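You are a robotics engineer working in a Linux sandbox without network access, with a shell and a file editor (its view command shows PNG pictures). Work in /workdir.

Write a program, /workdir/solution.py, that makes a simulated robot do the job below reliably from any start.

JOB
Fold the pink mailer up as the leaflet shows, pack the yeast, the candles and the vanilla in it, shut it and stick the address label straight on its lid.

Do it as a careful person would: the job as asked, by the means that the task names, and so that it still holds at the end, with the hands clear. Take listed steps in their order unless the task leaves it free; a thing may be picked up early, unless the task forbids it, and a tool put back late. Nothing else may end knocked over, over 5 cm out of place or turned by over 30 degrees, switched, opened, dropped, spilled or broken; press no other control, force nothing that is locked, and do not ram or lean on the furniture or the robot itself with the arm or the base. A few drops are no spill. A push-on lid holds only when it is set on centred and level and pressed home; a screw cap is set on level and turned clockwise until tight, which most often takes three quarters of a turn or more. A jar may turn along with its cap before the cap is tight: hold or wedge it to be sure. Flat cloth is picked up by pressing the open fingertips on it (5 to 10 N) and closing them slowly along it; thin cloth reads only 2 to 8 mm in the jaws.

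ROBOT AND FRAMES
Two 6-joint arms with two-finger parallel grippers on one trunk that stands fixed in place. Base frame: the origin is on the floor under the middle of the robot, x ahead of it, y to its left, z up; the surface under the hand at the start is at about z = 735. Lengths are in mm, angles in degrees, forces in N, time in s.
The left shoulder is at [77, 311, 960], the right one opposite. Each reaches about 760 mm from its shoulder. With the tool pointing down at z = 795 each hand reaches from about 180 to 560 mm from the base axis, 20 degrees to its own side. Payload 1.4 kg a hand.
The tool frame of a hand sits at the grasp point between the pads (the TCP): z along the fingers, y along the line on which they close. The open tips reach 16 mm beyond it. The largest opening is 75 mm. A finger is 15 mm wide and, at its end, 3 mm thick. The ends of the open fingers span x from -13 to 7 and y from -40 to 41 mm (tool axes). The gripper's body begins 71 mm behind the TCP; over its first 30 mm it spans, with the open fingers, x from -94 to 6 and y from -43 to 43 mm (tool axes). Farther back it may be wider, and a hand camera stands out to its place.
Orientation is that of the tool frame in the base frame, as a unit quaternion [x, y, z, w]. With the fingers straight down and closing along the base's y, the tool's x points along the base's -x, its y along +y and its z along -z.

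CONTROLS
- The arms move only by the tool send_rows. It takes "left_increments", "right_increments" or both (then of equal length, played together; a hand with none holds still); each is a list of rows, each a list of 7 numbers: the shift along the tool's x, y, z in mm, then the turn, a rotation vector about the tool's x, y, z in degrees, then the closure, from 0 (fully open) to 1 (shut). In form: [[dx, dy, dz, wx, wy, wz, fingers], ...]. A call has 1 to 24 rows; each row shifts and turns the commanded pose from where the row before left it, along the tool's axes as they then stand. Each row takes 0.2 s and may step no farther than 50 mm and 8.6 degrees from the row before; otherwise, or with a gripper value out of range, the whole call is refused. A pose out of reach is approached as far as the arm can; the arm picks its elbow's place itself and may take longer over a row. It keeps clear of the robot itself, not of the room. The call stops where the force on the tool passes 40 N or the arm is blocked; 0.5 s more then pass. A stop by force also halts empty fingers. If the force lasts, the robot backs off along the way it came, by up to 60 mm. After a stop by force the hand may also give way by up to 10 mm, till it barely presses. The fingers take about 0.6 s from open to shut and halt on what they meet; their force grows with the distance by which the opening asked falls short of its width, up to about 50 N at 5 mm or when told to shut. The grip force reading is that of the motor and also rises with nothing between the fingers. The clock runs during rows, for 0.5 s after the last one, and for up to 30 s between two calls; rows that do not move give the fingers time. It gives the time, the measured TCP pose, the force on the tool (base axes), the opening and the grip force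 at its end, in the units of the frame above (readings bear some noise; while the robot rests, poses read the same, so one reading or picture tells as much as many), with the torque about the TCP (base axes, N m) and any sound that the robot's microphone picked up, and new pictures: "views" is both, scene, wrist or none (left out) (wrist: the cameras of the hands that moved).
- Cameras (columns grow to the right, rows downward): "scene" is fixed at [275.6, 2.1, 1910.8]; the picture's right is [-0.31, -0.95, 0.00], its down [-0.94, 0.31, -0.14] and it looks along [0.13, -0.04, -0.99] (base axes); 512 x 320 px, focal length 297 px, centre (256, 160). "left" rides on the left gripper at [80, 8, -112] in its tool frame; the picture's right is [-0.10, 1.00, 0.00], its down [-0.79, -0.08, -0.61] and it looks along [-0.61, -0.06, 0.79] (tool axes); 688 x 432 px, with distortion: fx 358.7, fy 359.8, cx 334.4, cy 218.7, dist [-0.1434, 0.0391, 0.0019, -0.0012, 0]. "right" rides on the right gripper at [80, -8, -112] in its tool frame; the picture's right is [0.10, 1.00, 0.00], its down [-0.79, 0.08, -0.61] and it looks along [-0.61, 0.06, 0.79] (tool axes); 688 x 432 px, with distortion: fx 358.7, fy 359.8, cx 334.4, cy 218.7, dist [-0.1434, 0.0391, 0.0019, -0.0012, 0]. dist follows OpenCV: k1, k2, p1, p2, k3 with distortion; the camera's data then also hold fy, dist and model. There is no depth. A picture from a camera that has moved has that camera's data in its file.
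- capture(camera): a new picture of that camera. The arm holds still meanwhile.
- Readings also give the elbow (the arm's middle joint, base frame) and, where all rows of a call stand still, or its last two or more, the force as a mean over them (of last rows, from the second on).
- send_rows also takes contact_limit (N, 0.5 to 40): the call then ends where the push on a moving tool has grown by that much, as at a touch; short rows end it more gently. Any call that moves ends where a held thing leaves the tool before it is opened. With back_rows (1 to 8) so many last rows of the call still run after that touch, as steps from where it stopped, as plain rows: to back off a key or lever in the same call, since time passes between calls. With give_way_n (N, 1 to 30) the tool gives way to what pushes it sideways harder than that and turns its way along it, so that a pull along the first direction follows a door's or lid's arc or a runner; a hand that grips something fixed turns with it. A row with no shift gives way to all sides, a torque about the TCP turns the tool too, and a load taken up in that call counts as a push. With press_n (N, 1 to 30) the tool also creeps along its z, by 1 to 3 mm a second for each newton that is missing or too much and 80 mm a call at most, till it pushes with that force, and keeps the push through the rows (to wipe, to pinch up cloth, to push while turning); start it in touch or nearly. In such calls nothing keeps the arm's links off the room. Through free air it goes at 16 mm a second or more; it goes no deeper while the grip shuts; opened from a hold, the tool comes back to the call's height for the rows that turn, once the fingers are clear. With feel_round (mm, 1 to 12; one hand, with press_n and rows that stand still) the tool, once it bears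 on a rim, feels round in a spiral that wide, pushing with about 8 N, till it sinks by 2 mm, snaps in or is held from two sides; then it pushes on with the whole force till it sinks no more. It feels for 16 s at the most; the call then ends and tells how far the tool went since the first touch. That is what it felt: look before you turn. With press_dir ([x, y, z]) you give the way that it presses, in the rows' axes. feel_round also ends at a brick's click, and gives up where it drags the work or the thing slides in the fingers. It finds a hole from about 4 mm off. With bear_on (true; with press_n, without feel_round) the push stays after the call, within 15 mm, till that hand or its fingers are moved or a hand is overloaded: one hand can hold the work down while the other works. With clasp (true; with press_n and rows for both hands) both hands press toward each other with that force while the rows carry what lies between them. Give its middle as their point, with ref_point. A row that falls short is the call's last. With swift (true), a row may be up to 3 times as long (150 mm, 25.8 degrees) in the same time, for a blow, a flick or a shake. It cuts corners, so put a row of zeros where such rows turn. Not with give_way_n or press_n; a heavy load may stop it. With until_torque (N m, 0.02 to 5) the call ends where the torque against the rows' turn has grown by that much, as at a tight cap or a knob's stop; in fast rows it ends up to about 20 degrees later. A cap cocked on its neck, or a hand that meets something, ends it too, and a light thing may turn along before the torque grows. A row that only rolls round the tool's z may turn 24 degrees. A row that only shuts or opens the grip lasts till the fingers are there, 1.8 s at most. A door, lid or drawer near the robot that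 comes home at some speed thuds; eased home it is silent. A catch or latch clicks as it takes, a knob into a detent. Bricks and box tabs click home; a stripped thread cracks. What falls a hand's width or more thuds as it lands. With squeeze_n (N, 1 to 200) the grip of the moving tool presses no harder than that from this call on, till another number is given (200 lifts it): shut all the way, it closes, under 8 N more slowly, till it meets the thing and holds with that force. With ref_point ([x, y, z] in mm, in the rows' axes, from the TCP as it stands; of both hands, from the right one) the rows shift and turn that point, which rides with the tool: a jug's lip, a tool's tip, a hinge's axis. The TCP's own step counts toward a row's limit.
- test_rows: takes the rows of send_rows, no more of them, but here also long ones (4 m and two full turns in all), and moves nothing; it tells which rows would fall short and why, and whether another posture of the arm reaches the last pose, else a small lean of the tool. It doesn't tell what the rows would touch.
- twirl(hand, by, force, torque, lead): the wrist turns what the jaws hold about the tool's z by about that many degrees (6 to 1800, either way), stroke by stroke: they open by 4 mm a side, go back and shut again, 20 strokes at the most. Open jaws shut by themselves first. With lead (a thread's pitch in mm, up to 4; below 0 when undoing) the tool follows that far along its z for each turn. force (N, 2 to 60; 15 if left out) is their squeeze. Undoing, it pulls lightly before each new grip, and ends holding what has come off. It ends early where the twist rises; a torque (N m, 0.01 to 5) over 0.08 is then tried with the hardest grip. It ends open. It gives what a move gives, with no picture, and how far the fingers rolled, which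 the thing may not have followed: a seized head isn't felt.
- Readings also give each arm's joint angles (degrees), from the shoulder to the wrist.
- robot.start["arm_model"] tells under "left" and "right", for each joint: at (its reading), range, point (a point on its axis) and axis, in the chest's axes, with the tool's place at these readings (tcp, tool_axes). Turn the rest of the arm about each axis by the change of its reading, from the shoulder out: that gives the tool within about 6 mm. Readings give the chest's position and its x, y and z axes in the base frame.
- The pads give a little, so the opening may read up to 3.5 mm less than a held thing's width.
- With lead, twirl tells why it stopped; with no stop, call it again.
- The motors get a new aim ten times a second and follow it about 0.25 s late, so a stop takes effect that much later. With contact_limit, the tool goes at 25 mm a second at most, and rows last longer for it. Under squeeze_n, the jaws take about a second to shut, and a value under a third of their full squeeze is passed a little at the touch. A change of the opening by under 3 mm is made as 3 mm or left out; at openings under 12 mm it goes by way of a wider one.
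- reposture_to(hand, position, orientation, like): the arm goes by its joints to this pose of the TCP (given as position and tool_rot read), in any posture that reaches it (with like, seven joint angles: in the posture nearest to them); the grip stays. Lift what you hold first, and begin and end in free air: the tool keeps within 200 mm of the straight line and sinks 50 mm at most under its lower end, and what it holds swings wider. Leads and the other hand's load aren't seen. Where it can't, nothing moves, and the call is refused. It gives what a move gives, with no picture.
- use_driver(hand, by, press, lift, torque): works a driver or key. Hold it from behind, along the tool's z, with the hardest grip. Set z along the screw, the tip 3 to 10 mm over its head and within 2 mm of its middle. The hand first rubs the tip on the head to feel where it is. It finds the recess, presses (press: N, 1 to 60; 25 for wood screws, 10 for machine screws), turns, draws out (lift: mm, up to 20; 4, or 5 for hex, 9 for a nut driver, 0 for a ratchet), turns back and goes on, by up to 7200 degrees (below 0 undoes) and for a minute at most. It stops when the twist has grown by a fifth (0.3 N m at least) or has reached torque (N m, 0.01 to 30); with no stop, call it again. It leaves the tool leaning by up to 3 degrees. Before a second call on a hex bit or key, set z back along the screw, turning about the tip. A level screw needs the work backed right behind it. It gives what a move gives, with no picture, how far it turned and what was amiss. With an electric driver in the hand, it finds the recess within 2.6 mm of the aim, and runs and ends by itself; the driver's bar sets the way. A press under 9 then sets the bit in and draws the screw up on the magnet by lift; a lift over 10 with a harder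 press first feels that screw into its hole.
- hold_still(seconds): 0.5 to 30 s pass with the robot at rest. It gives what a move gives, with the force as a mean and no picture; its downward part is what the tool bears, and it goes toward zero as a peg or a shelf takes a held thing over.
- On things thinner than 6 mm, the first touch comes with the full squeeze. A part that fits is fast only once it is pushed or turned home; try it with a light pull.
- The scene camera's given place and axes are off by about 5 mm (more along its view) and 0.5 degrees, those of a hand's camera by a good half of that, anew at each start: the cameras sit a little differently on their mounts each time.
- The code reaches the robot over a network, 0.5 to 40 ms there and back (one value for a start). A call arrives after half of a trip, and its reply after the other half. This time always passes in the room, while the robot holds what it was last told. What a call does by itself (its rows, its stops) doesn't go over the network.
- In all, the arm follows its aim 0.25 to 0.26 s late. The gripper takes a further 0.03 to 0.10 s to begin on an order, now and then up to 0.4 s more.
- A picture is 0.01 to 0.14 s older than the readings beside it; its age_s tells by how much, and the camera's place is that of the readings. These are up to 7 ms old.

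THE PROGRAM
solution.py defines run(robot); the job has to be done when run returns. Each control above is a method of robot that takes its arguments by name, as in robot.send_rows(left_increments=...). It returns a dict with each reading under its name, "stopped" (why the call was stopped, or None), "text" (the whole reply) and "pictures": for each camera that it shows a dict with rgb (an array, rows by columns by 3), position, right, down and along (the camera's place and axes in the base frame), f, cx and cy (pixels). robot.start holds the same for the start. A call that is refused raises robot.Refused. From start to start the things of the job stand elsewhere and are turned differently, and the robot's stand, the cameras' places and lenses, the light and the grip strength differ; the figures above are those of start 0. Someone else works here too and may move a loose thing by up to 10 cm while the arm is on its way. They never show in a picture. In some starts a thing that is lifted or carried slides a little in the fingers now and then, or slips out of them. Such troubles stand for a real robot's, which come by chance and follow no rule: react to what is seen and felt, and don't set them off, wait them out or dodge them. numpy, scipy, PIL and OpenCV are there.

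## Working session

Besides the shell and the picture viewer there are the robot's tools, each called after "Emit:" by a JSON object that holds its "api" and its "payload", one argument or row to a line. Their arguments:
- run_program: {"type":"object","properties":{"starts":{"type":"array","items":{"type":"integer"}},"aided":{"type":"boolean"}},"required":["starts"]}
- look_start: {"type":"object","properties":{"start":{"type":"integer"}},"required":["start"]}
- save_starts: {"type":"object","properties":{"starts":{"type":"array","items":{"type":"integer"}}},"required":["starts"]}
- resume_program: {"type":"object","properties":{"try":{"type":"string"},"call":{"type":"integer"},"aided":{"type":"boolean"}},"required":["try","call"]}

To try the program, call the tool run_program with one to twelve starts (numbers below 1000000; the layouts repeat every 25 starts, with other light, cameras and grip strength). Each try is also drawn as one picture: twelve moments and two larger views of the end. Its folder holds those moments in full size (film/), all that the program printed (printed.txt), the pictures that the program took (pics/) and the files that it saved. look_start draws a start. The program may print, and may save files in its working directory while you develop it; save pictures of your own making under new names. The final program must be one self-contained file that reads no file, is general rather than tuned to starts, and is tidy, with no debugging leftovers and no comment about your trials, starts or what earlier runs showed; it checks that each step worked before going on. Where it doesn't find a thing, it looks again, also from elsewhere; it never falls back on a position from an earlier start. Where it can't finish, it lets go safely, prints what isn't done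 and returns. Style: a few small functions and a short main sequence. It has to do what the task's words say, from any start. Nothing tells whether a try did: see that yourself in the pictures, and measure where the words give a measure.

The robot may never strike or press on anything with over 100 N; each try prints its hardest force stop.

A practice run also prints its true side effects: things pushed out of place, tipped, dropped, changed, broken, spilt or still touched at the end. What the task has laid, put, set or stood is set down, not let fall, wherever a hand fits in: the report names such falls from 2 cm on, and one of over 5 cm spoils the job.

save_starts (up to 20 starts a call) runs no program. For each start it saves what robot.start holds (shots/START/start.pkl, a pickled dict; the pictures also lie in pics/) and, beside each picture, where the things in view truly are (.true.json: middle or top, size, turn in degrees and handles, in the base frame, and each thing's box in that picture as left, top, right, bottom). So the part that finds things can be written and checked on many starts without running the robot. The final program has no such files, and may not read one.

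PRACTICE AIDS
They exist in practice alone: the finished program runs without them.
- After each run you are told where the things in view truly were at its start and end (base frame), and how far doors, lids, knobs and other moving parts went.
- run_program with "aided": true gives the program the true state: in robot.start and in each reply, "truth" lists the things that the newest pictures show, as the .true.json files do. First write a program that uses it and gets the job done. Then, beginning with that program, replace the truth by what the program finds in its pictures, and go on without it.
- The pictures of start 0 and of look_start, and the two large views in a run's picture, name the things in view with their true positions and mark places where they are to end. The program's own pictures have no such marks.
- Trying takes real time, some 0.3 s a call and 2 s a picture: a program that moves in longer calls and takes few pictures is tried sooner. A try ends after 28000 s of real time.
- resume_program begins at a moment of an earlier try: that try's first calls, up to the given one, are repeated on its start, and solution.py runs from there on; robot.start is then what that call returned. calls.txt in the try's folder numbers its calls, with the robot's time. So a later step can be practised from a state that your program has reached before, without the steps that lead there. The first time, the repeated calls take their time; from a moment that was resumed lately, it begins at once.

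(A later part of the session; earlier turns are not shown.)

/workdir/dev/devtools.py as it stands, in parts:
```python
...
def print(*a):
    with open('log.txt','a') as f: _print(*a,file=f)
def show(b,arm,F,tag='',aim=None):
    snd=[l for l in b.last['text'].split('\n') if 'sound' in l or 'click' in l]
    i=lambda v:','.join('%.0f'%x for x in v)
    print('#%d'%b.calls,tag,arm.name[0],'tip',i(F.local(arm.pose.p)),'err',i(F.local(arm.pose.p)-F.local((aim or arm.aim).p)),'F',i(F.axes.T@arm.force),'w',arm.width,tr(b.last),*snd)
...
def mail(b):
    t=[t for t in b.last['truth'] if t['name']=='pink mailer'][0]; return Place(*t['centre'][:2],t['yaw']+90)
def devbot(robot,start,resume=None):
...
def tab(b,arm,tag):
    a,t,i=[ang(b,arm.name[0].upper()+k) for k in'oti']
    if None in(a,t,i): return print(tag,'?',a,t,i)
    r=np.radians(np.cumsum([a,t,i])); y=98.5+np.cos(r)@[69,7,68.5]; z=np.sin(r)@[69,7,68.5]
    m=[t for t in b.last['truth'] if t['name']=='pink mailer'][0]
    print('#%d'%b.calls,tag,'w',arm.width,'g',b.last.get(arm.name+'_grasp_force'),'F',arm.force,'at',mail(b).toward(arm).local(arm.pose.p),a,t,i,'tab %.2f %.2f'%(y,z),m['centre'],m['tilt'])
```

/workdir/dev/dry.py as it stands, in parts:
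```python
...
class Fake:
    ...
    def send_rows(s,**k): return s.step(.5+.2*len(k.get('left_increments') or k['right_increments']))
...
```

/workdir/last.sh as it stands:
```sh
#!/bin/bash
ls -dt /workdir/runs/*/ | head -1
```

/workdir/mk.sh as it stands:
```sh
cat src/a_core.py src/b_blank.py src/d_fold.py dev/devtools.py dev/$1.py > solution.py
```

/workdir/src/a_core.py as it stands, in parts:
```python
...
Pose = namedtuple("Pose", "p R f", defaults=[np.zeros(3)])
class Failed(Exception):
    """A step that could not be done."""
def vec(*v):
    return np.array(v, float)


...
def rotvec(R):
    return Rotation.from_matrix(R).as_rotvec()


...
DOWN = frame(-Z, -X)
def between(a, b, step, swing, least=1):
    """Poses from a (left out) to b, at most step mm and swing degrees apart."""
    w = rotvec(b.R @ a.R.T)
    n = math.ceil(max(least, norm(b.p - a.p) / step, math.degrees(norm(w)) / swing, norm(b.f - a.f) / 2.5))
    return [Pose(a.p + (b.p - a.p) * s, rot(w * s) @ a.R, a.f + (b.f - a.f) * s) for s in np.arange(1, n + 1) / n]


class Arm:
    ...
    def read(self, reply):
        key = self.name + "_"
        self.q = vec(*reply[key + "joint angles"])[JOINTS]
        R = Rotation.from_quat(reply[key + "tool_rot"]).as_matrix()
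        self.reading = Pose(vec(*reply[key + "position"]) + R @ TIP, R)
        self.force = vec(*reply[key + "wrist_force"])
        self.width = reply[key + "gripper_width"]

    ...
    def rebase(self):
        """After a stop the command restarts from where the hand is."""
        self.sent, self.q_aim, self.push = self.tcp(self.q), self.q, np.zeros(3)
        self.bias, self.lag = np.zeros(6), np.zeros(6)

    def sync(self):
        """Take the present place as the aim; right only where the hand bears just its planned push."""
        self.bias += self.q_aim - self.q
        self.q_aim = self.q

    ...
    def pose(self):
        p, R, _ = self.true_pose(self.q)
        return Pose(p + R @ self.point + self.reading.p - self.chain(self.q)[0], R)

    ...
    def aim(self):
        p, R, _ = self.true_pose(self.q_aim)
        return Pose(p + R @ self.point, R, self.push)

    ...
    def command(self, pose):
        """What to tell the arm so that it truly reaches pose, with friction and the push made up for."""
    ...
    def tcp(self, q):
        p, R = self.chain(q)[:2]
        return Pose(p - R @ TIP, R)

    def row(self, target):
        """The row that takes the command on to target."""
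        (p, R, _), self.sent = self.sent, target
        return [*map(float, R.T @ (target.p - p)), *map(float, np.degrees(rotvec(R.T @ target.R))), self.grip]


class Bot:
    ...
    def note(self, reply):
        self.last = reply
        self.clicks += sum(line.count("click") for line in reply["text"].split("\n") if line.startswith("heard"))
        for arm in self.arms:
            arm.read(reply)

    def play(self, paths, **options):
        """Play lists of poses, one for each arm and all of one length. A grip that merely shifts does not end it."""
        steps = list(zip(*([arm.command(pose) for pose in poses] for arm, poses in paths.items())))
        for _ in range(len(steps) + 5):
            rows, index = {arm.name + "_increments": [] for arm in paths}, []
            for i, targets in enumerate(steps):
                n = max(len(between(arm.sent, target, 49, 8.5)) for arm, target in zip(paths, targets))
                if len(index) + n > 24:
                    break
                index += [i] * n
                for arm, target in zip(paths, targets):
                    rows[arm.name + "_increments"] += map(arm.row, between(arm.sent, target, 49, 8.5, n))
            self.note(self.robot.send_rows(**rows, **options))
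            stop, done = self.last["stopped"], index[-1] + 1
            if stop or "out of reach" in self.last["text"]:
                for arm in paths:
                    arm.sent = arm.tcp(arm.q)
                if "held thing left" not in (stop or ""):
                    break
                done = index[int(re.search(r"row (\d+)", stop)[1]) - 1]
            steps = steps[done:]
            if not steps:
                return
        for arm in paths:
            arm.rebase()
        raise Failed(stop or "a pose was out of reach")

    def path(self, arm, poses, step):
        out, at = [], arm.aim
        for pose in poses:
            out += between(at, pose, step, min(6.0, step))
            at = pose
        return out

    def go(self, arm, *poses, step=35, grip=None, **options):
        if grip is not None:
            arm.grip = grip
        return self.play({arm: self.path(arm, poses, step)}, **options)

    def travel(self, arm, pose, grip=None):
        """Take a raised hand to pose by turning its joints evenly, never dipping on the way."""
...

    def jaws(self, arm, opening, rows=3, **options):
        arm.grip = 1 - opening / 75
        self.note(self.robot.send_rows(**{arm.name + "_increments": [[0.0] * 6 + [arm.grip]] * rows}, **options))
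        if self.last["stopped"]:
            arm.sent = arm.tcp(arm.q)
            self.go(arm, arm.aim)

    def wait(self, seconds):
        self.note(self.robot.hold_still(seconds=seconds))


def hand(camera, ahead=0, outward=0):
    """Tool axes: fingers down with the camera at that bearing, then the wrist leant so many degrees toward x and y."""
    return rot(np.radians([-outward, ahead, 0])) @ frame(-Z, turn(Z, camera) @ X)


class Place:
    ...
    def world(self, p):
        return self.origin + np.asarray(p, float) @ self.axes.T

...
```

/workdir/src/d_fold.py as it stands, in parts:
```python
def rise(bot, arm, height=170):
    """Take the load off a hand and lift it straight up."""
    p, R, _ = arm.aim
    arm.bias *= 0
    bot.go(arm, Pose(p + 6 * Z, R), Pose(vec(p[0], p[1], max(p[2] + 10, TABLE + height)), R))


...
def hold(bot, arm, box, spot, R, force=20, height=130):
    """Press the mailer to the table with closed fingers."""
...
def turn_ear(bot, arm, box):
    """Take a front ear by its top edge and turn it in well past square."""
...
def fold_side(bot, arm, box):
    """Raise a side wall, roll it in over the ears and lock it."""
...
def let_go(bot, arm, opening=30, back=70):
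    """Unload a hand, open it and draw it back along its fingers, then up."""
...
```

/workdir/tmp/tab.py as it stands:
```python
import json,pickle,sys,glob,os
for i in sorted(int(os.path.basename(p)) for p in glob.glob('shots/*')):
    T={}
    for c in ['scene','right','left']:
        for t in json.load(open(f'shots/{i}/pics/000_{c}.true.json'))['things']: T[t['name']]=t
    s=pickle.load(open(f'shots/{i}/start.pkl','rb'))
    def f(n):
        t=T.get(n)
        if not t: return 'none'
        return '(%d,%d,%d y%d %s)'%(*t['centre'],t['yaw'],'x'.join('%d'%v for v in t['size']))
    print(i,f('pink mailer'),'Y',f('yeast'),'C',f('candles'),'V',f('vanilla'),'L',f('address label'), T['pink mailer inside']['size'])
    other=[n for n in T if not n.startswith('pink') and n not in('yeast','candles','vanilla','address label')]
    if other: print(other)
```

```bash
cd /workdir && cat runs/056_start17/log.txt; ls runs/056_start17 runs/056_start17/film; cat dev/geo.py dev/dry.py
```

```text
resume 415.4 415.4
#223 held w 8.8 g 36.4 F [-4.3  2.5 18.6] at [-49.5  94.4  20.5] 90.3 92.0 88.4 tab 91.98 0.22 [425.0, -30.0, 737.0] 0
#227 off r tip -9,-91,231 err 19,7,61 F 1,-0,-1 w 30.4 M432,-35,739 y2 t1 B=90 F=88 Li=89 Lo=90 Lt=92 eLF=90
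runs/056_start17:
calls.txt
film
film.png
log.txt
printed.txt
solution.py
state.pkl

runs/056_start17/film:
00_392s.png
01_392s.png
02_392s.png
03_413s.png
04_413s.png
05_413s.png
06_413s.png
07_413s.png
08_413s.png
09_429s.png
10_429s.png
11_429s.png
import sys,pickle
exec(open('/workdir/src/a_core.py').read()+open('/workdir/src/b_blank.py').read())
np.set_printoptions(precision=1,suppress=True,linewidth=200)
ST=pickle.load(open('/workdir/shots/17/start.pkl','rb'))
ARMS={1:Arm('left',ST),-1:Arm('right',ST)}
def cloud(w,side=1):
    P=[]
    for z in np.r_[0,2,5,np.arange(9,73,5)]:
        xs=np.interp(z,(0,21,44,57,63),(-6,-25,-50,-70,-96)); t=np.interp(z,(0,20,40,60),(3,8,17,26))
        for x in np.linspace(6,xs,int((6-xs)/9)+2):
            for s in(1,-1): P+=[(x,s*w/2,-z),(x,s*(w/2+t),-z)]
    n=len(P)
    for x in np.linspace(-90,6,9):
        for y in np.linspace(-45,45,8): P+=[(x,y,-74),(x,y,-95)]
    for z in range(100,230,12):
        for a in np.arange(12)*np.pi/6: P.append((-44+30*np.cos(a),30*np.sin(a),-z))
    for x in range(-10,70,8): P+=[(x,8*side+d,-135+e) for d,e in((7,0),(-7,0),(0,7),(0,-7))]
    for d in np.random.RandomState(0).randn(40,3): P.append(vec(82,8*side,-130)+16*unit(d))
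    return np.array(P)-[2,0,0]
_C={}
def handpts(pose,w,side=1):
    if (w,side) not in _C: _C[w,side]=cloud(w,side)
    return pose.p+_C[w,side]@pose.R.T
SPH=np.array([unit(d) for d in np.random.RandomState(1).randn(24,3)])
def armpts(arm,q):
    p,R,pts,ax=arm.chain(q); w=p+R@vec(-46,0,-245)
    C=[(w,38),((w+pts[3])/2,38)]+[(pts[3]+(pts[2]-pts[3])*s,40) for s in np.linspace(0,1,7)]
    return np.vstack([c+r*SPH for c,r in C])
def pdist(P,folds,name):
    R,t=lift(folds,name); L=(P-t)@R; O=np.array(PANELS[name][3]); A=O; B=np.roll(O,-1,0); E=B-A
    D=L[:,None,:2]-A[None]; s=np.clip((D*E).sum(2)/(E*E).sum(1),0,1); d=np.linalg.norm(D-s[...,None]*E,axis=2).min(1)
    cr=E[:,0]*D[...,1]-E[:,1]*D[...,0]; inside=(cr<=0).all(1)|(cr>=0).all(1)
    return np.hypot(np.where(inside,0,d),np.maximum(abs(L[:,2]-1.5)-1.5,0))
def ik(side,pose):
    arm=ARMS[side]; best=None
    for seed in(vec(side*20,20,85,70,90,0),vec(side*20,20,85,20,90,90),vec(side*20,20,85,20,90,-90)):
        q,m=arm.solve(pose,seed)
        if best is None or m<best[1]: best=q,m
        if m<1: break
    q,m=best; marg=np.minimum(q-arm.limits[:,0],arm.limits[:,1]-q)
    return q,m,marg
def report(tag,side,p,R,w,folds,base=(420,-30),skip=(),other=None,show=True,tipfree=10):
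    """p,R in the mirrored frame of the arm `side`; folds are given for side=+1 as the working side"""
    pose=Pose(vec(*p),R); P=handpts(pose,w); pl=Place(*base,0,side); q,m,marg=ik(side,pl(p,R))
    P=np.vstack([P,pl.local(armpts(ARMS[side],q))]); far=np.linalg.norm((P-pose.p)[:,None]-np.outer([w/2,-w/2],R[:,1]),axis=2).min(1)>tipfree
    d={n:pdist(P[far],folds,n).min() for n in PANELS if n not in skip}; d['table']=P[far,2].min()
    if other is not None:
        from scipy.spatial import cKDTree
        d['other']=cKDTree(other).query(P)[0].min()
    near=sorted(d.items(),key=lambda kv:kv[1])[:3]; wr=pl(p,R).p+pl(p,R).R@vec(-46,0,-245)
    if show: print(tag,'miss %.0f'%m,'q',q.round().astype(int),'marg %d@%d'%(marg.min(),marg.argmin()),'wrist',wr.round().astype(int),' '.join('%s:%.0f'%(k if isinstance(k,str) else k[0]+'+-'[k[1]<0],v) for k,v in near))
    return m,marg,d,P
def grip(folds,name,spot,az,cam,tilt=0):
    """tip at flat spot, fingers pointing along flat azimuth az, camera 90*cam further"""
    z=turn(Z,az)@X; R0=frame(z,turn(Z,90*cam)@z); R,t=lift(folds,name); return R@vec(*spot,1.5)+t,R@R0@turn(X,tilt)
def az(a): return (math.cos(math.radians(a)),math.sin(math.radians(a)))
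def clear(p,R,w,folds,names,tipfree=12,tip=0):
    P=handpts(Pose(vec(*p),R),w); P=P[np.linalg.norm(P-p-tip*R[:,1],axis=1)>tipfree]
    return [pdist(P,folds,n).min() for n in names]+[P[:,2].min()]
def contact(folds,name,spot,off=5):
    R,t=lift(folds,name); return R@vec(*spot,1.5-off)+t, R@Z
def feasible(p,R,bases):
    worst=99
    for side,b in bases:
        q,m,marg=ik(side,Place(*b,0,side)(p,R)); worst=min(worst,marg.min() if m<1 else -m)
    return worst
def touch(folds,name,spot,R,w=0,tip=0):
    """tip position at which the hand just touches the panel's outer face; also the flat contact point"""
    Rp,t=lift(folds,name); p=Rp@vec(*spot,0)+t; L=(handpts(Pose(p-tip*R[:,1],R),w)-t)@Rp
    O=np.array(PANELS[name][3]); E=np.roll(O,-1,0)-O; D=L[:,None,:2]-O[None]; cr=E[:,0]*D[...,1]-E[:,1]*D[...,0]
    ins=(cr<=0).all(1)|(cr>=0).all(1); k=np.nonzero(ins)[0][L[ins,2].argmax()]
    return p-Rp[:,2]*L[k,2],L[k],Rp[:,2]
def along(name,folds,keys,angles,side_bases,w=0,other=None,extra=None):
    K=np.array(keys,float)
    for e in angles:
        u,v,a,lx,ly=[np.interp(e,K[:,0],K[:,i]) for i in range(1,6)]
        f={**folds,(extra or name):e}; R=hand(a,lx,ly); p,c,n=touch(f,name,(u,v),R,w); Rp,t=lift(f,name); off=-((p-t)@Rp)[2]
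        s,b=side_bases[0]
        report('%3d off %.0f p%s c%s ik%d'%(e,off,p.round().astype(int),c.round().astype(int),feasible(p,R,side_bases)),s,p,R,w,f,b,skip=[name],other=other)
BOTH=[(1,(430,-30)),(-1,(430,-30))]
"""dry run of solution.py: python3 dev/dry.py RUN CALL [x y heading]"""
import sys,pickle,os,re,numpy as np
os.makedirs('/workdir/tmp/dry',exist_ok=True); os.chdir('/workdir/tmp/dry'); open('log.txt','w').close()
G={}; exec(compile(open('/workdir/solution.py').read(),'solution.py','exec'),G)
run,call=sys.argv[1],int(sys.argv[2]); start=int(run.split('start')[1])
st=pickle.load(open('/workdir/shots/%d/start.pkl'%start,'rb'))
states=pickle.load(open('/workdir/runs/%s/state.pkl'%run,'rb')) if call else {}
t0=[k for k in states if states[k][2]==call][0] if call else 0.
truth=[dict(name='pink mailer',centre=[float(sys.argv[3]),float(sys.argv[4]),736],yaw=float(sys.argv[5])-90,tilt=0)] if len(sys.argv)>3 else states[t0][3]
arms=[G['Arm'](n,st) for n in('left','right')]; low={}
class Fake:
    class Refused(Exception): pass
    t=t0
    def reply(s,qs,grips):
        r=dict(time_s=s.t,stopped=None,text='',truth=truth,pictures={})
        for a,q,g in zip(arms,qs,grips):
            p,R=a.chain(q)[:2]; k=a.name+'_'
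            r.update({k+'joint angles':list(np.insert(q,2,0)),k+'tool_rot':G['Rotation'].from_matrix(R).as_quat(),k+'position':p-R@G['TIP'],k+'wrist_force':[0,0,0],k+'gripper_width':round(max(2.5,75*(1-g)),1)})
        return r
    def step(s,dt):
        s.t+=dt; b=G['BOT'][0]; return s.reply([a.q_aim for a in b.arms],[a.grip for a in b.arms])
    def send_rows(s,**k): return s.step(.5+.2*len(k.get('left_increments') or k['right_increments']))
    def hold_still(s,seconds): return s.step(seconds)
f=Fake(); f.start=f.reply([d['q_aim'] for d in states[t0][:2]],[0,0]) if call else {**st,'truth':truth}
G['run'](f); print('dry ok, t=%.0f calls %d'%(f.t,G['BOT'][0].calls))
```

View /workdir/runs/056_start17/film.png

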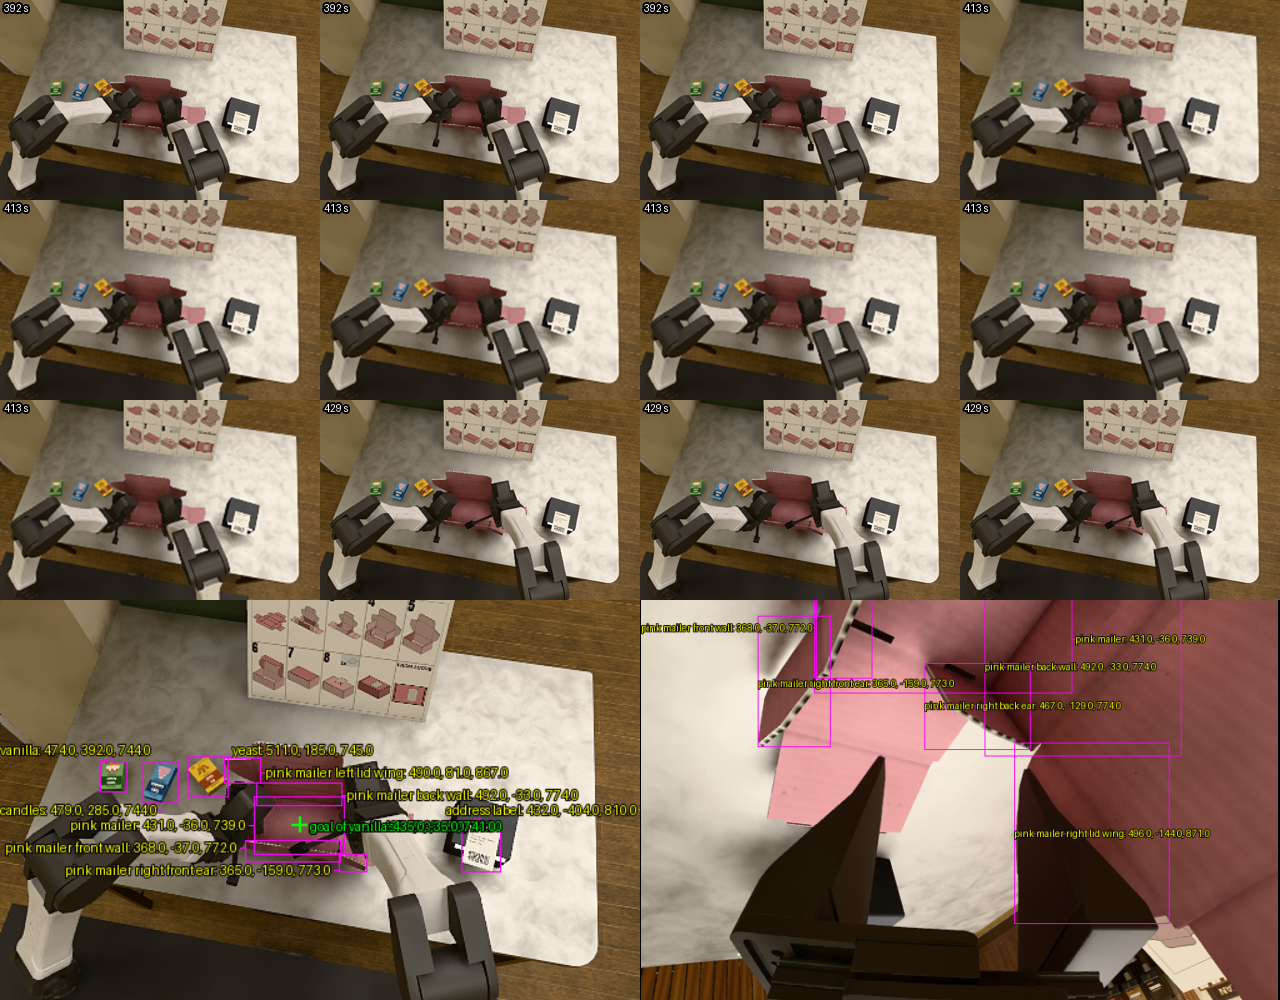

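```bash
cd /workdir && tail -20 runs/056_start17/calls.txt | cut -c1-200; cat runs/056_start17/printed.txt | tail -20; cat dev/e13.py; python3 tmp/tab.py
```

```text
211 396.4 s send_rows
212 398.7 s send_rows
213 400.1 s send_rows
214 400.9 s send_rows
215 402.2 s send_rows
216 403.5 s send_rows
217 405.1 s send_rows
218 407.2 s send_rows
219 409.8 s hold_still
220 411.5 s send_rows
221 412.8 s send_rows
222 415.4 s hold_still
223 417.6 s send_rows
224 418.9 s send_rows
225 420.7 s send_rows
226 422.1 s send_rows
227 423.6 s send_rows
228 425.0 s send_rows
229 427.7 s send_rows
230 428.9 s send_rows
Traceback (most recent call last):
  File "solution.py", line 613, in run
    turn_ear(b,R,mail(b))
    ~~~~~~~~^^^^^^^^^^^^^
  File "solution.py", line 478, in turn_ear
    bot.land(arm, at(0), 35 * Z)
    ~~~~~~~~^^^^^^^^^^^^^^^^^^^^
  File "solution.py", line 256, in land
    raise Failed(f"the {arm.name} hand came down on something")
<run_path>.Failed: the right hand came down on something
import re
def run(robot):
    b=devbot(robot,17); L,R=b.arms
    def rowsto(poses):
        a=Pose(R.reading.p-R.reading.R@TIP,R.reading.R); out=[]
        for c in poses:
            c=Pose(c.p-c.R@TIP,c.R); out.append([*map(float,a.R.T@(c.p-a.p)),*map(float,np.degrees(rotvec(a.R.T@c.R))),0]); a=c
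        return out
    first=True
    for z in(690,740,800,900):
      for Rr in((90,0,0),(90,0,20),(90,-20,25),(180,-25,0),(180,-45,0)):
        o=[]
        for y in(-250,-100,0,100):
            s=Place(0,0,0,-1); xs=np.arange(420,185,-10)
            r=robot.test_rows(right_increments=rowsto([s((x,-y,z-TABLE),hand(*Rr)) for x in xs]))
            t=r['text']
            if first and 'short' in t: print(t[:600]); first=False
            m=re.findall(r'row (\d+): ([^;]*);',t)
            m=[(int(i),w) for i,w in m if int(i)>1]
            o.append('%d%s'%(xs[m[0][0]-1],'B' if 'body' in m[0][1] else m[0][1][:14]) if m else '-')
        print(z,Rr,*o)
0 (450,-136,736 y-52 196x123x3) Y (465,204,745 y171 50x75x20) C (534,195,744 y-178 42x85x18) V (336,235,744 y178 46x66x18) L (385,-446,810 y-125 60x85x0) [152.0, 96.0]
1 (391,-69,736 y-83 196x123x3) Y (578,170,745 y99 50x75x20) C (449,262,744 y11 42x85x18) V (396,413,744 y-90 46x66x18) L (490,-453,810 y-80 60x85x0) [152.0, 96.0]
['label feeder']
2 (309,-169,736 y-77 196x123x3) Y (358,117,745 y114 50x75x20) C (503,75,744 y116 42x85x18) V (468,225,744 y-129 46x66x18) L (524,-518,810 y-114 60x85x0) [152.0, 96.0]
3 (382,5,736 y-113 196x123x3) Y (298,354,745 y163 50x75x20) C (481,305,744 y-7 42x85x18) V (388,366,744 y167 46x66x18) L (472,-430,810 y-69 60x85x0) [152.0, 96.0]
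['label feeder']
4 (399,-134,736 y-99 196x123x3) Y (363,223,745 y1 50x75x20) C (603,79,744 y158 42x85x18) V (546,172,744 y-99 46x66x18) L (614,-447,810 y-73 60x85x0) [152.0, 96.0]
5 (363,-24,736 y-100 196x123x3) Y (548,262,745 y13 50x75x20) C (566,140,744 y83 42x85x18) V (385,369,744 y170 46x66x18) L (566,-453,810 y-100 60x85x0) [152.0, 96.0]
6 (383,-192,736 y-83 196x123x3) Y (295,108,745 y147 50x75x20) C (421,176,744 y-90 42x85x18) V (507,62,744 y-38 46x66x18) L (539,-505,810 y-95 60x85x0) [152.0, 96.0]
7 (452,-126,736 y-113 196x123x3) Y (469,168,745 y-178 50x75x20) C (558,294,744 y99 42x85x18) V (409,275,744 y-66 46x66x18) L (447,-478,810 y-94 60x85x0) [152.0, 96.0]
['label feeder']
8 (411,-176,736 y-78 196x123x3) Y (304,128,745 y-82 50x75x20) C (416,163,744 y112 42x85x18) V (461,253,744 y-14 46x66x18) L (552,-428,810 y-102 60x85x0) [152.0, 96.0]
9 (382,-182,736 y-76 196x123x3) Y (300,159,745 y-30 50x75x20) C (451,85,744 y-122 42x85x18) V (473,313,744 y-58 46x66x18) L (469,-546,810 y-69 60x85x0) [152.0, 96.0]
10 (457,-227,736 y28 196x123x3) Y (320,173,745 y-141 50x75x20) C (419,194,744 y1 42x85x18) V (576,197,744 y154 46x66x18) L (385,-492,810 y-118 60x85x0) [152.0, 96.0]
11 (397,-89,736 y-116 196x123x3) Y (420,229,745 y170 50x75x20) C (587,216,744 y68 42x85x18) V (386,410,744 y-99 46x66x18) L (536,-382,810 y-97 60x85x0) [152.0, 96.0]
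['label feeder']
12 (447,-50,736 y119 196x123x3) Y (507,299,745 y-166 50x75x20) C (430,240,744 y-8 42x85x18) V (379,360,744 y115 46x66x18) L (318,-480,810 y-104 60x85x0) [152.0, 96.0]
['label feeder']
13 (372,-216,736 y-63 196x123x3) Y (324,123,745 y178 50x75x20) C (503,85,744 y140 42x85x18) V (411,217,744 y141 46x66x18) L (526,-568,810 y-94 60x85x0) [152.0, 96.0]
14 (420,-182,736 y-102 196x123x3) Y (336,168,745 y-173 50x75x20) C (621,150,744 y-17 42x85x18) V (368,313,744 y-98 46x66x18) L (408,-504,810 y-72 60x85x0) [152.0, 96.0]
15 (435,-192,736 y-109 196x123x3) Y (372,35,745 y122 50x75x20) C (534,110,744 y-85 42x85x18) V (481,240,744 y100 46x66x18) L (518,-521,810 y-88 60x85x0) [152.0, 96.0]
16 (423,-97,736 y-66 196x123x3) Y (325,271,745 y148 50x75x20) C (470,403,744 y-42 42x85x18) V (480,281,744 y-64 46x66x18) L (447,-411,810 y-126 60x85x0) [152.0, 96.0]
['label feeder']
17 (386,-38,736 y-91 196x123x3) Y (507,184,745 y140 50x75x20) C (479,285,744 y82 42x85x18) V (474,392,744 y102 46x66x18) L (432,-404,810 y-98 60x85x0) [152.0, 96.0]
['label feeder']
18 (317,-53,736 y-97 196x123x3) Y (418,411,745 y-24 50x75x20) C (462,224,744 y106 42x85x18) V (319,394,744 y-59 46x66x18) L (466,-380,810 y-80 60x85x0) [152.0, 96.0]
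19 (394,-218,736 y-94 196x123x3) Y (445,95,745 y78 50x75x20) C (570,93,744 y107 42x85x18) V (394,261,744 y-10 46x66x18) L (608,-491,810 y-68 60x85x0) [152.0, 96.0]
20 (342,-192,736 y-112 196x123x3) Y (298,50,745 y-136 50x75x20) C (451,266,744 y44 42x85x18) V (283,217,744 y24 46x66x18) L (473,-581,810 y-92 60x85x0) [152.0, 96.0]
21 (421,-56,736 y-98 196x123x3) Y (366,287,745 y-111 50x75x20) C (562,166,744 y-168 42x85x18) V (502,378,744 y163 46x66x18) L (392,-428,810 y-68 60x85x0) [152.0, 96.0]
22 (303,-134,736 y-104 196x123x3) Y (331,208,745 y154 50x75x20) C (554,47,744 y-40 42x85x18) V (438,194,744 y15 46x66x18) L (448,-524,810 y-112 60x85x0) [152.0, 96.0]
23 (410,-183,736 y-104 196x123x3) Y (331,130,745 y25 50x75x20) C (594,62,744 y-138 42x85x18) V (476,150,744 y-73 46x66x18) L (566,-504,810 y-70 60x85x0) [152.0, 96.0]
24 (341,-194,736 y-97 196x123x3) Y (484,104,745 y-133 50x75x20) C (503,339,744 y47 42x85x18) V (477,223,744 y-43 46x66x18) L (464,-554,810 y-53 60x85x0) [152.0, 96.0]
```

```bash
cd /workdir && cat > dev/e16.py <<'E'
def run(robot):
    b=devbot(robot,17); L,R=b.arms
    M=mail(b)
    def s(t): print(t,b.last['stopped'],'R',R.force,R.pose.p,'L',L.force,L.pose.p)
    hold(b,R,M,(0,22),hand(90,0,30),force=14); s('hold')
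    b.travel(L,Pose(vec(330,330,800),DOWN)); s('moved')
    b.jaws(L,0,squeeze_n=20); s('jaws')
    b.wait(20); s('wait')
    robot.capture(camera='scene'); b.wait(1); s('capture')
    try: b.go(L,Pose(vec(330,330,700),DOWN),step=8,contact_limit=5)
    except Failed as e: print(e)
    s('contact')
    b.wait(1); s('after')
    b.go(L,Pose(vec(330,330,800),DOWN)); s('up')
    rise(b,R); s('rose'); print(R.aim.p)
E
sh mk.sh e16
```

```text
(no output)
```

Emit:
{"api": "run_program", "payload": {
  "starts": [17],
  "aided": true
}}

```text
start 17: the program ran to its end; ended at 47 s after 12 calls; force stops 0; side effects: none; picture: runs/057_start17/film.png
truly, at the start (base frame, mm): pink mailer middle [386.0, -38.0, 736.0], turned -91.0 degrees; yeast middle [507.0, 184.0, 745.0], turned 140.0 degrees; pink mailer inside top [390.0, -38.0, 738.0], turned -91.0 degrees; candles middle [479.0, 285.0, 744.0], turned 82.0 degrees; vanilla middle [474.0, 392.0, 744.0], turned 102.0 degrees; address label middle [432.0, -404.0, 810.0], turned -98.0 degrees; pink mailer left inner wall middle [389.0, 170.0, 736.0], turned to 0.0 degrees (shut 90.0, open 0.0); pink mailer left wall top middle [388.0, 133.0, 736.0], turned to 0.0 degrees (shut 90.0, open 0.0); pink mailer left outer wall middle [388.0, 95.0, 736.0], turned to 0.0 degrees (shut 90.0, open 0.0); pink mailer left front ear middle [293.0, 86.0, 736.0], turned to -0.0 degrees (shut 90.0, open 0.0); pink mailer left back ear middle [482.0, 83.0, 736.0], turned to 0.0 degrees (shut 90.0, open 0.0); label feeder middle [472.0, -409.0, 772.0], turned -98.0 degrees; pink mailer left lid wing middle [578.0, 72.0, 736.0], turned to 0.0 degrees (shut 90.0, open 0.0); pink mailer front wall middle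 [290.0, -37.0, 736.0], turned to 0.0 degrees (shut 90.0, open 0.0); pink mailer back wall middle [482.0, -40.0, 736.0], turned to -0.0 degrees (shut 90.0, open 0.0); pink mailer right inner wall middle [383.0, -246.0, 736.0], turned to 0.0 degrees (shut 90.0, open 0.0)
truly, at the end (base frame, mm): pink mailer middle [386.0, -38.0, 737.0], turned -91.0 degrees; yeast middle [507.0, 184.0, 745.0], turned 140.0 degrees; pink mailer inside top [390.0, -38.0, 738.0], turned -91.0 degrees; candles middle [479.0, 285.0, 744.0], turned 82.0 degrees; vanilla middle [474.0, 392.0, 744.0], turned 102.0 degrees; address label middle [432.0, -404.0, 810.0], turned -98.0 degrees; pink mailer left inner wall middle [389.0, 171.0, 737.0], turned to 0.0 degrees (shut 90.0, open 0.0); pink mailer left wall top middle [388.0, 133.0, 737.0], turned to -0.0 degrees (shut 90.0, open 0.0); pink mailer back wall middle [482.0, -39.0, 737.0], turned to -0.0 degrees (shut 90.0, open 0.0); pink mailer left outer wall middle [388.0, 95.0, 737.0], turned to -0.0 degrees (shut 90.0, open 0.0); pink mailer left front ear middle [293.0, 86.0, 737.0], turned to 0.0 degrees (shut 90.0, open 0.0); pink mailer front wall middle [290.0, -36.0, 737.0], turned to 0.0 degrees (shut 90.0, open 0.0); pink mailer right outer wall middle [384.0, -171.0, 737.0], turned to 0.0 degrees (shut 90.0, open 0.0); pink mailer right back ear middle [479.0, -161.0, 737.0], turned to 0.0 degrees (shut 90.0, open 0.0); pink mailer right front ear middle [289.0, -159.0, 737.0], turned to 0.0 degrees (shut 90.0, open 0.0); pink mailer left back ear middle [482.0, 84.0, 737.0], turned to 0.0 degrees (shut 90.0, open 0.0)
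truly, parts that move: pink mailer left inner wall turns from 90 (shut) to 0 (open) degrees: 0 at the start, 0 to 0 on the way, 0 at the end; pink mailer left wall top turns from 90 (shut) to 0 (open) degrees: 0 at the start, 0 to 0 on the way, -0 at the end; pink mailer left outer wall turns from 90 (shut) to 0 (open) degrees: 0 at the start, 0 to 0 on the way, -0 at the end; pink mailer left front ear turns from 90 (shut) to 0 (open) degrees: -0 at the start, -0 to -0 on the way, 0 at the end; pink mailer left back ear turns from 90 (shut) to 0 (open) degrees: 0 at the start, 0 to 0 on the way, 0 at the end; pink mailer left lid wing turns from 90 (shut) to 0 (open) degrees: 0 at the start, 0 to 0 on the way, 0 at the end; pink mailer front wall turns from 90 (shut) to 0 (open) degrees: 0 at the start, 0 to 0 on the way, 0 at the end; pink mailer back wall turns from 90 (shut) to 0 (open) degrees: -0 at the start, -0 to -0 on the way, -0 at the end
```

```bash
cd /workdir && cat $(./last.sh)/log.txt; grep -h TEXT runs/05[0-5]_start17/log.txt runs/04[0-9]_start17/log.txt | cut -c1-150 | sort | uniq -c | sort -rn | head -20
```

```text
hold None R [-1.7 -1.8 19.7] [383.4 -61.1 742.4] L [-0.3  0.6 -0.1] [372.6 207.1 937.6]
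moved None R [-1.6 -3.  20.5] [383.6 -61.  742.4] L [ 2.1 -0.6 -1. ] [329.1 328.3 798.7]
jaws None R [-1.7 -1.1 21. ] [383.6 -60.9 742.4] L [ 0.6 -0.5  0.2] [328.3 328.3 798.6]
wait None R [-1.5 -0.6 20.9] [383.6 -60.9 742.4] L [ 0.   0.2 -0.9] [328.3 328.3 798.6]
capture None R [-1.  -0.1 20.6] [383.6 -60.9 742.4] L [ 1.1 -0.3  1.6] [328.3 328.3 798.6]
   TEXT stopped in row 10 (left hand): the force on the tool changed by as much as was asked; the commanded pose now lies on the row's line, as far along as the tool got
stopped in row 10 (left hand): the force on the tool changed by as much as was asked; the commanded pose now lies on the row's line, as far along as the tool got
contact stopped in row 10 (left hand): the force on the tool changed by as much as was asked; the commanded pose now lies on the row's line, as far along as the tool got R [ 0.2 -0.6  0.3] [386.2 -56.1 746.5] L [0.4 0.8 0.3] [328.1 328.4 736.9]
after None R [0.1 0.  0. ] [386.3 -56.2 746.5] L [ 0.9 -0.8  0.4] [328.2 328.4 736.9]
up None R [0.  0.  0.1] [386.4 -56.3 746.5] L [ 0.2 -0.5 -2.2] [328.4 329.7 799.9]
rose None R [ 1.   0.8 -0.2] [398.2 -54.  958.1] L [-0.2 -0.5 -0.8] [328.6 330.2 800.1]
[385.6 -60.  905. ]
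      4    TEXT stops so far: 1, the hardest at 45 N
      3    TEXT stopped in row 3 (left hand): the held thing left the tool; the commanded pose is now the measured one
      3    TEXT stopped in row 2 (left hand): the held thing left the tool; the commanded pose is now the measured one
      2    TEXT left joints allow a turn about the tool's z of: [160.0, -80.0]
      2    TEXT heard: click, click
      1    TEXT stopped in row 3 (left hand): the arm was blocked; the commanded pose is now the measured one
      1    TEXT stopped in row 2 (left hand): the force on the tool passed its limit at 45 N (the readings are from after the stop); the commanded pose is now
      1    TEXT left joints allow a turn about the tool's z of: [160.0, -90.0]
      1    TEXT left joints allow a turn about the tool's z of: [150.0, -80.0]
      1    TEXT left hand out of reach, approached as far as the arm can: row 4 (row 4: the arm would meet the robot's body; short by 9.0 mm and 2.0 degrees)
```

```bash
cd /workdir && python3 - <<'E'
s=open('src/a_core.py').read()
a=s.index('    def play(self'); b=s.index('    def path(self')
s=s[:a]+'''    def send(self, targets, **options):
        """Send lists of commands, one for each arm and all of one length. A grip that merely shifts does not end it."""
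        count = len(next(iter(targets.values())))
        done = 0
        for _ in range(count + 5):
            rows, index = {arm.name + "_increments": [] for arm in targets}, []
            for i in range(done, count):
                n = max(len(between(arm.sent, steps[i], 49, 8.5)) for arm, steps in targets.items())
                if len(index) + n > 24:
                    break
                index += [i] * n
                for arm, steps in targets.items():
                    rows[arm.name + "_increments"] += map(arm.row, between(arm.sent, steps[i], 49, 8.5, n))
            self.note(self.robot.send_rows(**rows, **options))
            stop, done = self.last["stopped"], index[-1] + 1
            if stop or "out of reach" in self.last["text"]:
                if "held thing left" not in (stop or ""):
                    break
                done = index[int(re.search(r"row (\\d+)", stop)[1]) - 1]
                targets = {arm: targets.get(arm, [arm.sent] * count) for arm in self.arms}
                for arm in self.arms:
                    arm.sent = arm.tcp(arm.q)
            if done == count:
                return
        for arm in self.arms if stop else targets:
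            arm.rebase()
        raise Failed(stop or "a pose was out of reach")

    def play(self, paths, **options):
        self.send({arm: [arm.command(pose) for pose in poses] for arm, poses in paths.items()}, **options)

'''+s[b:]
a=s.index('    def jaws(self'); b=s.index('    def wait(self')
s=s[:a]+'''    def jaws(self, arm, opening, rows=3, **options):
        arm.grip = 1 - opening / 75
        self.send({arm: [arm.sent] * rows}, **options)

'''+s[b:]
s=s.replace("return [*map(float, R.T @ (target.p - p)), *map(float, np.degrees(rotvec(R.T @ target.R))), self.grip]","return [*np.r_[R.T @ (target.p - p), np.degrees(rotvec(R.T @ target.R))].round(5).tolist(), self.grip]")
open('src/a_core.py','w').write(s)
E
cat > dev/e15.py <<'E'
def run(robot):
    b=devbot(robot,17,resume='055_start17'); L,R=b.arms
    R.rebase()
    M=mail(b)
    b.go(L,M((-42,95.3,17),hand(180,-45,0),(0,0,-12))); L.sync(); tab(b,L,'held')
    let_go(b,R); show(b,R,M,'off')
    turn_ear(b,R,mail(b))
    fold_side(b,R,mail(b))
    let_go(b,R); let_go(b,L); show(b,R,M,'off')
    b.travel(L,Pose(M.world([-20,60,200]),hand(180,0,0))); robot.capture(camera='left')
E
sh mk.sh e15
```

```text
(no output)
```

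Emit:
{"api": "resume_program", "payload": {
  "try": "055_start17",
  "call": 222,
  "aided": true
}}

```text
start 17: the program crashed; ended at 507 s after 57 calls; force stops 0; side effects: none; picture: runs/058_start17/film.png
truly, at the start (base frame, mm): pink mailer middle [386.0, -38.0, 736.0], turned -91.0 degrees; yeast middle [507.0, 184.0, 745.0], turned 140.0 degrees; pink mailer inside top [390.0, -38.0, 738.0], turned -91.0 degrees; candles middle [479.0, 285.0, 744.0], turned 82.0 degrees; vanilla middle [474.0, 392.0, 744.0], turned 102.0 degrees; address label middle [432.0, -404.0, 810.0], turned -98.0 degrees; pink mailer left inner wall middle [389.0, 170.0, 736.0], turned to 0.0 degrees (shut 90.0, open 0.0); pink mailer left wall top middle [388.0, 133.0, 736.0], turned to 0.0 degrees (shut 90.0, open 0.0); pink mailer left outer wall middle [388.0, 95.0, 736.0], turned to 0.0 degrees (shut 90.0, open 0.0); pink mailer left front ear middle [293.0, 86.0, 736.0], turned to -0.0 degrees (shut 90.0, open 0.0); pink mailer left back ear middle [482.0, 83.0, 736.0], turned to 0.0 degrees (shut 90.0, open 0.0); label feeder middle [472.0, -409.0, 772.0], turned -98.0 degrees; pink mailer left lid wing middle [578.0, 72.0, 736.0], turned to 0.0 degrees (shut 90.0, open 0.0); pink mailer front wall middle [290.0, -37.0, 736.0], turned to 0.0 degrees (shut 90.0, open 0.0); pink mailer back wall middle [482.0, -40.0, 736.0], turned to -0.0 degrees (shut 90.0, open 0.0); pink mailer right inner wall middle [383.0, -246.0, 736.0], turned to 0.0 degrees (shut 90.0, open 0.0)
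truly, at the end (base frame, mm): pink mailer middle [427.0, -34.0, 736.0], turned -88.0 degrees; yeast middle [511.0, 185.0, 745.0], turned 140.0 degrees; pink mailer inside top [431.0, -34.0, 738.0], turned -88.0 degrees; candles middle [479.0, 285.0, 744.0], turned 82.0 degrees; vanilla middle [474.0, 392.0, 744.0], turned 102.0 degrees; address label middle [432.0, -404.0, 810.0], turned -98.0 degrees; pink mailer left wall top middle [424.0, 62.0, 805.0], turned to 91.1 degrees (shut 90.0, open 0.0); pink mailer right lid wing middle [493.0, -144.0, 866.0], turned to -0.0 degrees (shut 90.0, open 0.0); pink mailer right wall top middle [430.0, -129.0, 805.0], turned to 91.6 degrees (shut 90.0, open 0.0); pink mailer left lid wing middle [487.0, 81.0, 866.0], turned to -1.4 degrees (shut 90.0, open 0.0); pink mailer left front ear middle [390.0, 60.0, 770.0], turned to 89.5 degrees (shut 90.0, open 0.0); pink mailer left inner wall middle [424.0, 58.0, 771.0], turned to 88.3 degrees (shut 90.0, open 0.0); pink mailer left outer wall middle [424.0, 65.0, 771.0], turned to 89.6 degrees (shut 90.0, open 0.0); pink mailer lid middle [490.0, -32.0, 865.0], turned to -1.3 degrees (shut 90.0, open 0.0); pink mailer tuck flap middle [492.0, -32.0, 956.0], turned to 0.0 degrees (shut 90.0, open 0.0); pink mailer right inner wall middle [430.0, -125.0, 771.0], turned to 87.8 degrees (shut 90.0, open 0.0)
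truly, parts that move: pink mailer left inner wall turns from 90 (shut) to 0 (open) degrees: 0 at the start, 0 to 88.3 on the way, 88.3 at the end; pink mailer left wall top turns from 90 (shut) to 0 (open) degrees: 0 at the start, 0 to 92.3 on the way, 91.1 at the end; pink mailer left outer wall turns from 90 (shut) to 0 (open) degrees: 0 at the start, 0 to 90.3 on the way, 89.6 at the end; pink mailer left front ear turns from 90 (shut) to 0 (open) degrees: -0 at the start, -0 to 90 on the way, 89.5 at the end; pink mailer left back ear turns from 90 (shut) to 0 (open) degrees: 0 at the start, 0 to 0 on the way, 0 at the end; pink mailer left lid wing turns from 90 (shut) to 0 (open) degrees: 0 at the start, -1.4 to 0 on the way, -1.4 at the end; pink mailer front wall turns from 90 (shut) to 0 (open) degrees: 0 at the start, 0 to 89.4 on the way, 89.4 at the end; pink mailer back wall turns from 90 (shut) to 0 (open) degrees: -0 at the start, -0 to 91.1 on the way, 90 at the end
Traceback (most recent call last):
  File "solution.py", line 618, in run
    b.travel(L,Pose(M.world([-20,60,200]),hand(180,0,0))); robot.capture(camera='left')
    ~~~~~~~~^^^^^^^^^^^^^^^^^^^^^^^^^^^^^^^^^^^^^^^^^^^^^
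  File "solution.py", line 243, in travel
    raise Failed(f"the {arm.name} hand does not reach {pose.p.round()}")
<run_path>.Failed: the left hand does not reach [403.  29. 935.]
```

```bash
cd /workdir && cat $(./last.sh)/log.txt; tail -5 $(./last.sh)/printed.txt
```

```text
resume 415.4 415.4
held ? 89.7 92.3 None
#226 off r tip -33,-100,170 err -1,-0,0 F 1,0,-2 w 30.2 M425,-30,737 y2 t0 B=91 F=88 Lo=90 Lt=92 eLF=90 eRF=-13
#229 gripped r tip -53,124,54 err -4,2,-0 F -0,0,0 w 36.7 M425,-30,737 y2 t0 B=91 F=89 Lo=90 Lt=92 Ri=21 eLF=90
#232 turned r tip -52,69,56 err -1,2,1 F 2,-0,-0 w 2.5 M424,-32,737 y2 t1 B=90 F=89 Lo=90 Lt=92 eLF=90 eRF=155
#235 ear left r tip -34,94,157 err -0,2,1 F 1,-1,-1 w 21.4 M424,-32,737 y1 t0 B=90 F=89 Lo=90 Lt=91 eLF=90 eRF=90
#239 side 27 r tip -13,235,12 err -3,1,-6 F 1,1,-1 w 0.0 M424,-32,737 y1 t0 B=90 F=89 Lo=90 Lt=91 Ri=21 eLF=90
#240 side 27 r tip -13,233,16 err -3,-0,-2 F -1,-0,-1 w 0.0 M424,-32,736 y1 t0 B=90 F=89 Lo=90 Lt=91 Ri=23 eLF=90 eRF=90
#241 side 40 r tip -11,223,42 err -1,-0,0 F 1,2,-1 w 0.0 M424,-32,737 y1 t0 B=90 F=89 Lo=90 Lt=91 Ri=31 Ro=5 Rt=5 eLF=90 eRF=90
#242 side 53 r tip -11,207,64 err -1,-3,1 F 0,1,-2 w 0.0 M424,-32,737 y1 t0 B=90 F=89 Lo=90 Lt=91 Ri=39 Ro=11 Rt=9 eLF=90 eRF=90
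#243 side 67 r tip -9,190,86 err 1,0,1 F -1,1,-2 w 0.0 M424,-32,738 y1 t1 B=90 F=89 Lo=90 Lt=91 Ri=41 Ro=20 Rt=10 eLF=90
#244 side 80 r tip -9,167,104 err 1,1,0 F -1,1,-2 w 0.0 M424,-32,738 y1 t1 B=90 Lo=90 Lt=91 Ri=42 Ro=33 Rt=11 eLF=90 eRF=90
#245 side 93 r tip -8,167,112 err 1,-1,1 F 3,1,-0 w 56.2 M424,-32,737 y1 t0 B=90 F=89 Lo=90 Lt=91 Ri=40 Ro=51 Rt=10 eLF=90
#246 side 107 r tip -8,147,116 err -0,-1,-0 F 1,1,0 w 72.2 M424,-32,737 y1 t0 B=90 Lo=90 Lt=91 Ri=40 Ro=64 Rt=10 eLF=90 eRF=90
#247 side 120 r tip -8,117,114 err 0,-4,-1 F -1,1,0 w 72.2 M424,-32,737 y1 t0 B=90 Lo=90 Lt=91 Ri=38 Ro=80 Rt=9 eLF=90 eRF=90
#248 side 133 r tip -8,97,107 err -1,-4,-0 F 2,1,1 w 72.2 M424,-32,737 y1 t0 B=90 Lo=90 Lt=91 Ri=37 Ro=90 Rt=9 eLF=90 eRF=90
#249 side 146 r tip -7,91,97 err -0,-0,1 F -1,0,2 w 72.2 M424,-32,736 y1 t0 B=90 Lo=90 Lt=91 Ri=44 Ro=90 Rt=12 eLF=90 eRF=90
#250 side 160 r tip -7,83,85 err -0,1,-1 F 0,1,2 w 66.1 M424,-32,736 y1 t0 B=90 Lo=90 Lt=91 Ri=57 Ro=90 Rt=14 eLF=90 eRF=90
#251 side 173 r tip -8,78,72 err -1,2,-2 F 1,1,3 w 60.1 M424,-32,736 y1 t0 B=90 F=89 Lo=90 Lt=91 Ri=72 Ro=90 Rt=14 eLF=90 eRF=90
#252 side 186 r tip -8,78,61 err -1,3,-3 F -1,-0,2 w 57.2 M424,-32,736 y1 t0 B=90 F=89 Lo=90 Lt=91 Ri=90 Ro=90 Rt=13 eLF=90 eRF=90
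#253 side 200 r tip -10,79,56 err -2,3,-0 F -2,1,1 w 53.3 M424,-32,736 y1 t0 B=90 F=89 Lo=90 Lt=91 Ri=105 Ro=84 Rt=12 eLF=90 eRF=90
#254 side 213 r tip -9,82,52 err -0,2,4 F -3,1,4 w 49.5 M424,-32,736 y1 t0 B=90 F=89 Lo=90 Lt=91 Ri=115 Ro=83 Rt=9 eLF=90 eRF=90
#255 side 226 r tip -9,87,35 err 1,5,-5 F -2,-0,1 w 43.7 M424,-32,736 y1 t0 B=90 F=89 Lo=90 Lt=91 Ri=135 Ro=89 Rt=10 eLF=90 eRF=90
#256 side 240 r tip -9,90,34 err 1,3,1 F -1,-0,2 w 37.1 M424,-32,736 y1 t0 B=90 F=89 Lo=90 Lt=91 Ri=140 Ro=90 Rt=11 eLF=90 eRF=90
#257 side 240 r tip -9,87,33 err 1,1,0 F -0,-0,2 w 37.1 M424,-32,736 y1 t0 B=90 F=89 Lo=90 Lt=91 Ri=140 Ro=90 Rt=10 eLF=90 eRF=90
#258 side 240 r tip -9,88,33 err 1,2,0 F -0,-1,0 w 37.1 M424,-32,736 y1 t0 B=90 F=89 Lo=90 Lt=91 Ri=140 Ro=90 Rt=10 eLF=90 eRF=90
#261 pinched w 8.6 g 40.6 F [-1.1 -2.8  3.2] at [-10.   94.8  30.1] 90.4 57.7 121.8 tab 91.96 4.20 [425.0, -32.0, 737.0] 0
#263 leant w 17.8 g 1.0 F [0.7 1.7 0.6] at [-47.9  95.1  29.3] 90.3 44.6 125.5 tab 81.77 6.42 [425.0, -32.0, 737.0] 0
   TEXT stopped in row 8 (right hand): the held thing left the tool; the commanded pose is now the measured one
   TEXT heard: click, click
#267 pressed w 10.4 g 0.0 F [-1.1  5.7 30.8] at [-46.7  98.8  19.3] 89.6 90.9 89.5 tab 91.98 0.44 [427.0, -33.0, 736.0] 0
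#269 eased w 11.0 g 0.9 F [-1.2 -1.2 31.5] at [-47.8  98.2  18.6] 89.7 92.8 87.5 tab 91.87 0.19 [427.0, -33.0, 736.0] 0
#270 seated w 11.0 g 0.5 F [-1.2 -0.3 13. ] at [-44.8  95.2  21.8] 89.6 92.7 87.5 tab 91.75 0.22 [427.0, -33.0, 736.0] 0
#278 off r tip -29,-98,166 err -3,1,-4 F 1,0,-1 w 29.9 M427,-34,736 y2 t0 Lo=90 Lt=91 Ri=88 Rt=92 eLF=90 eRF=90
    b.travel(L,Pose(M.world([-20,60,200]),hand(180,0,0))); robot.capture(camera='left')
    ~~~~~~~~^^^^^^^^^^^^^^^^^^^^^^^^^^^^^^^^^^^^^^^^^^^^^
  File "solution.py", line 243, in travel
    raise Failed(f"the {arm.name} hand does not reach {pose.p.round()}")
<run_path>.Failed: the left hand does not reach [403.  29. 935.]
```

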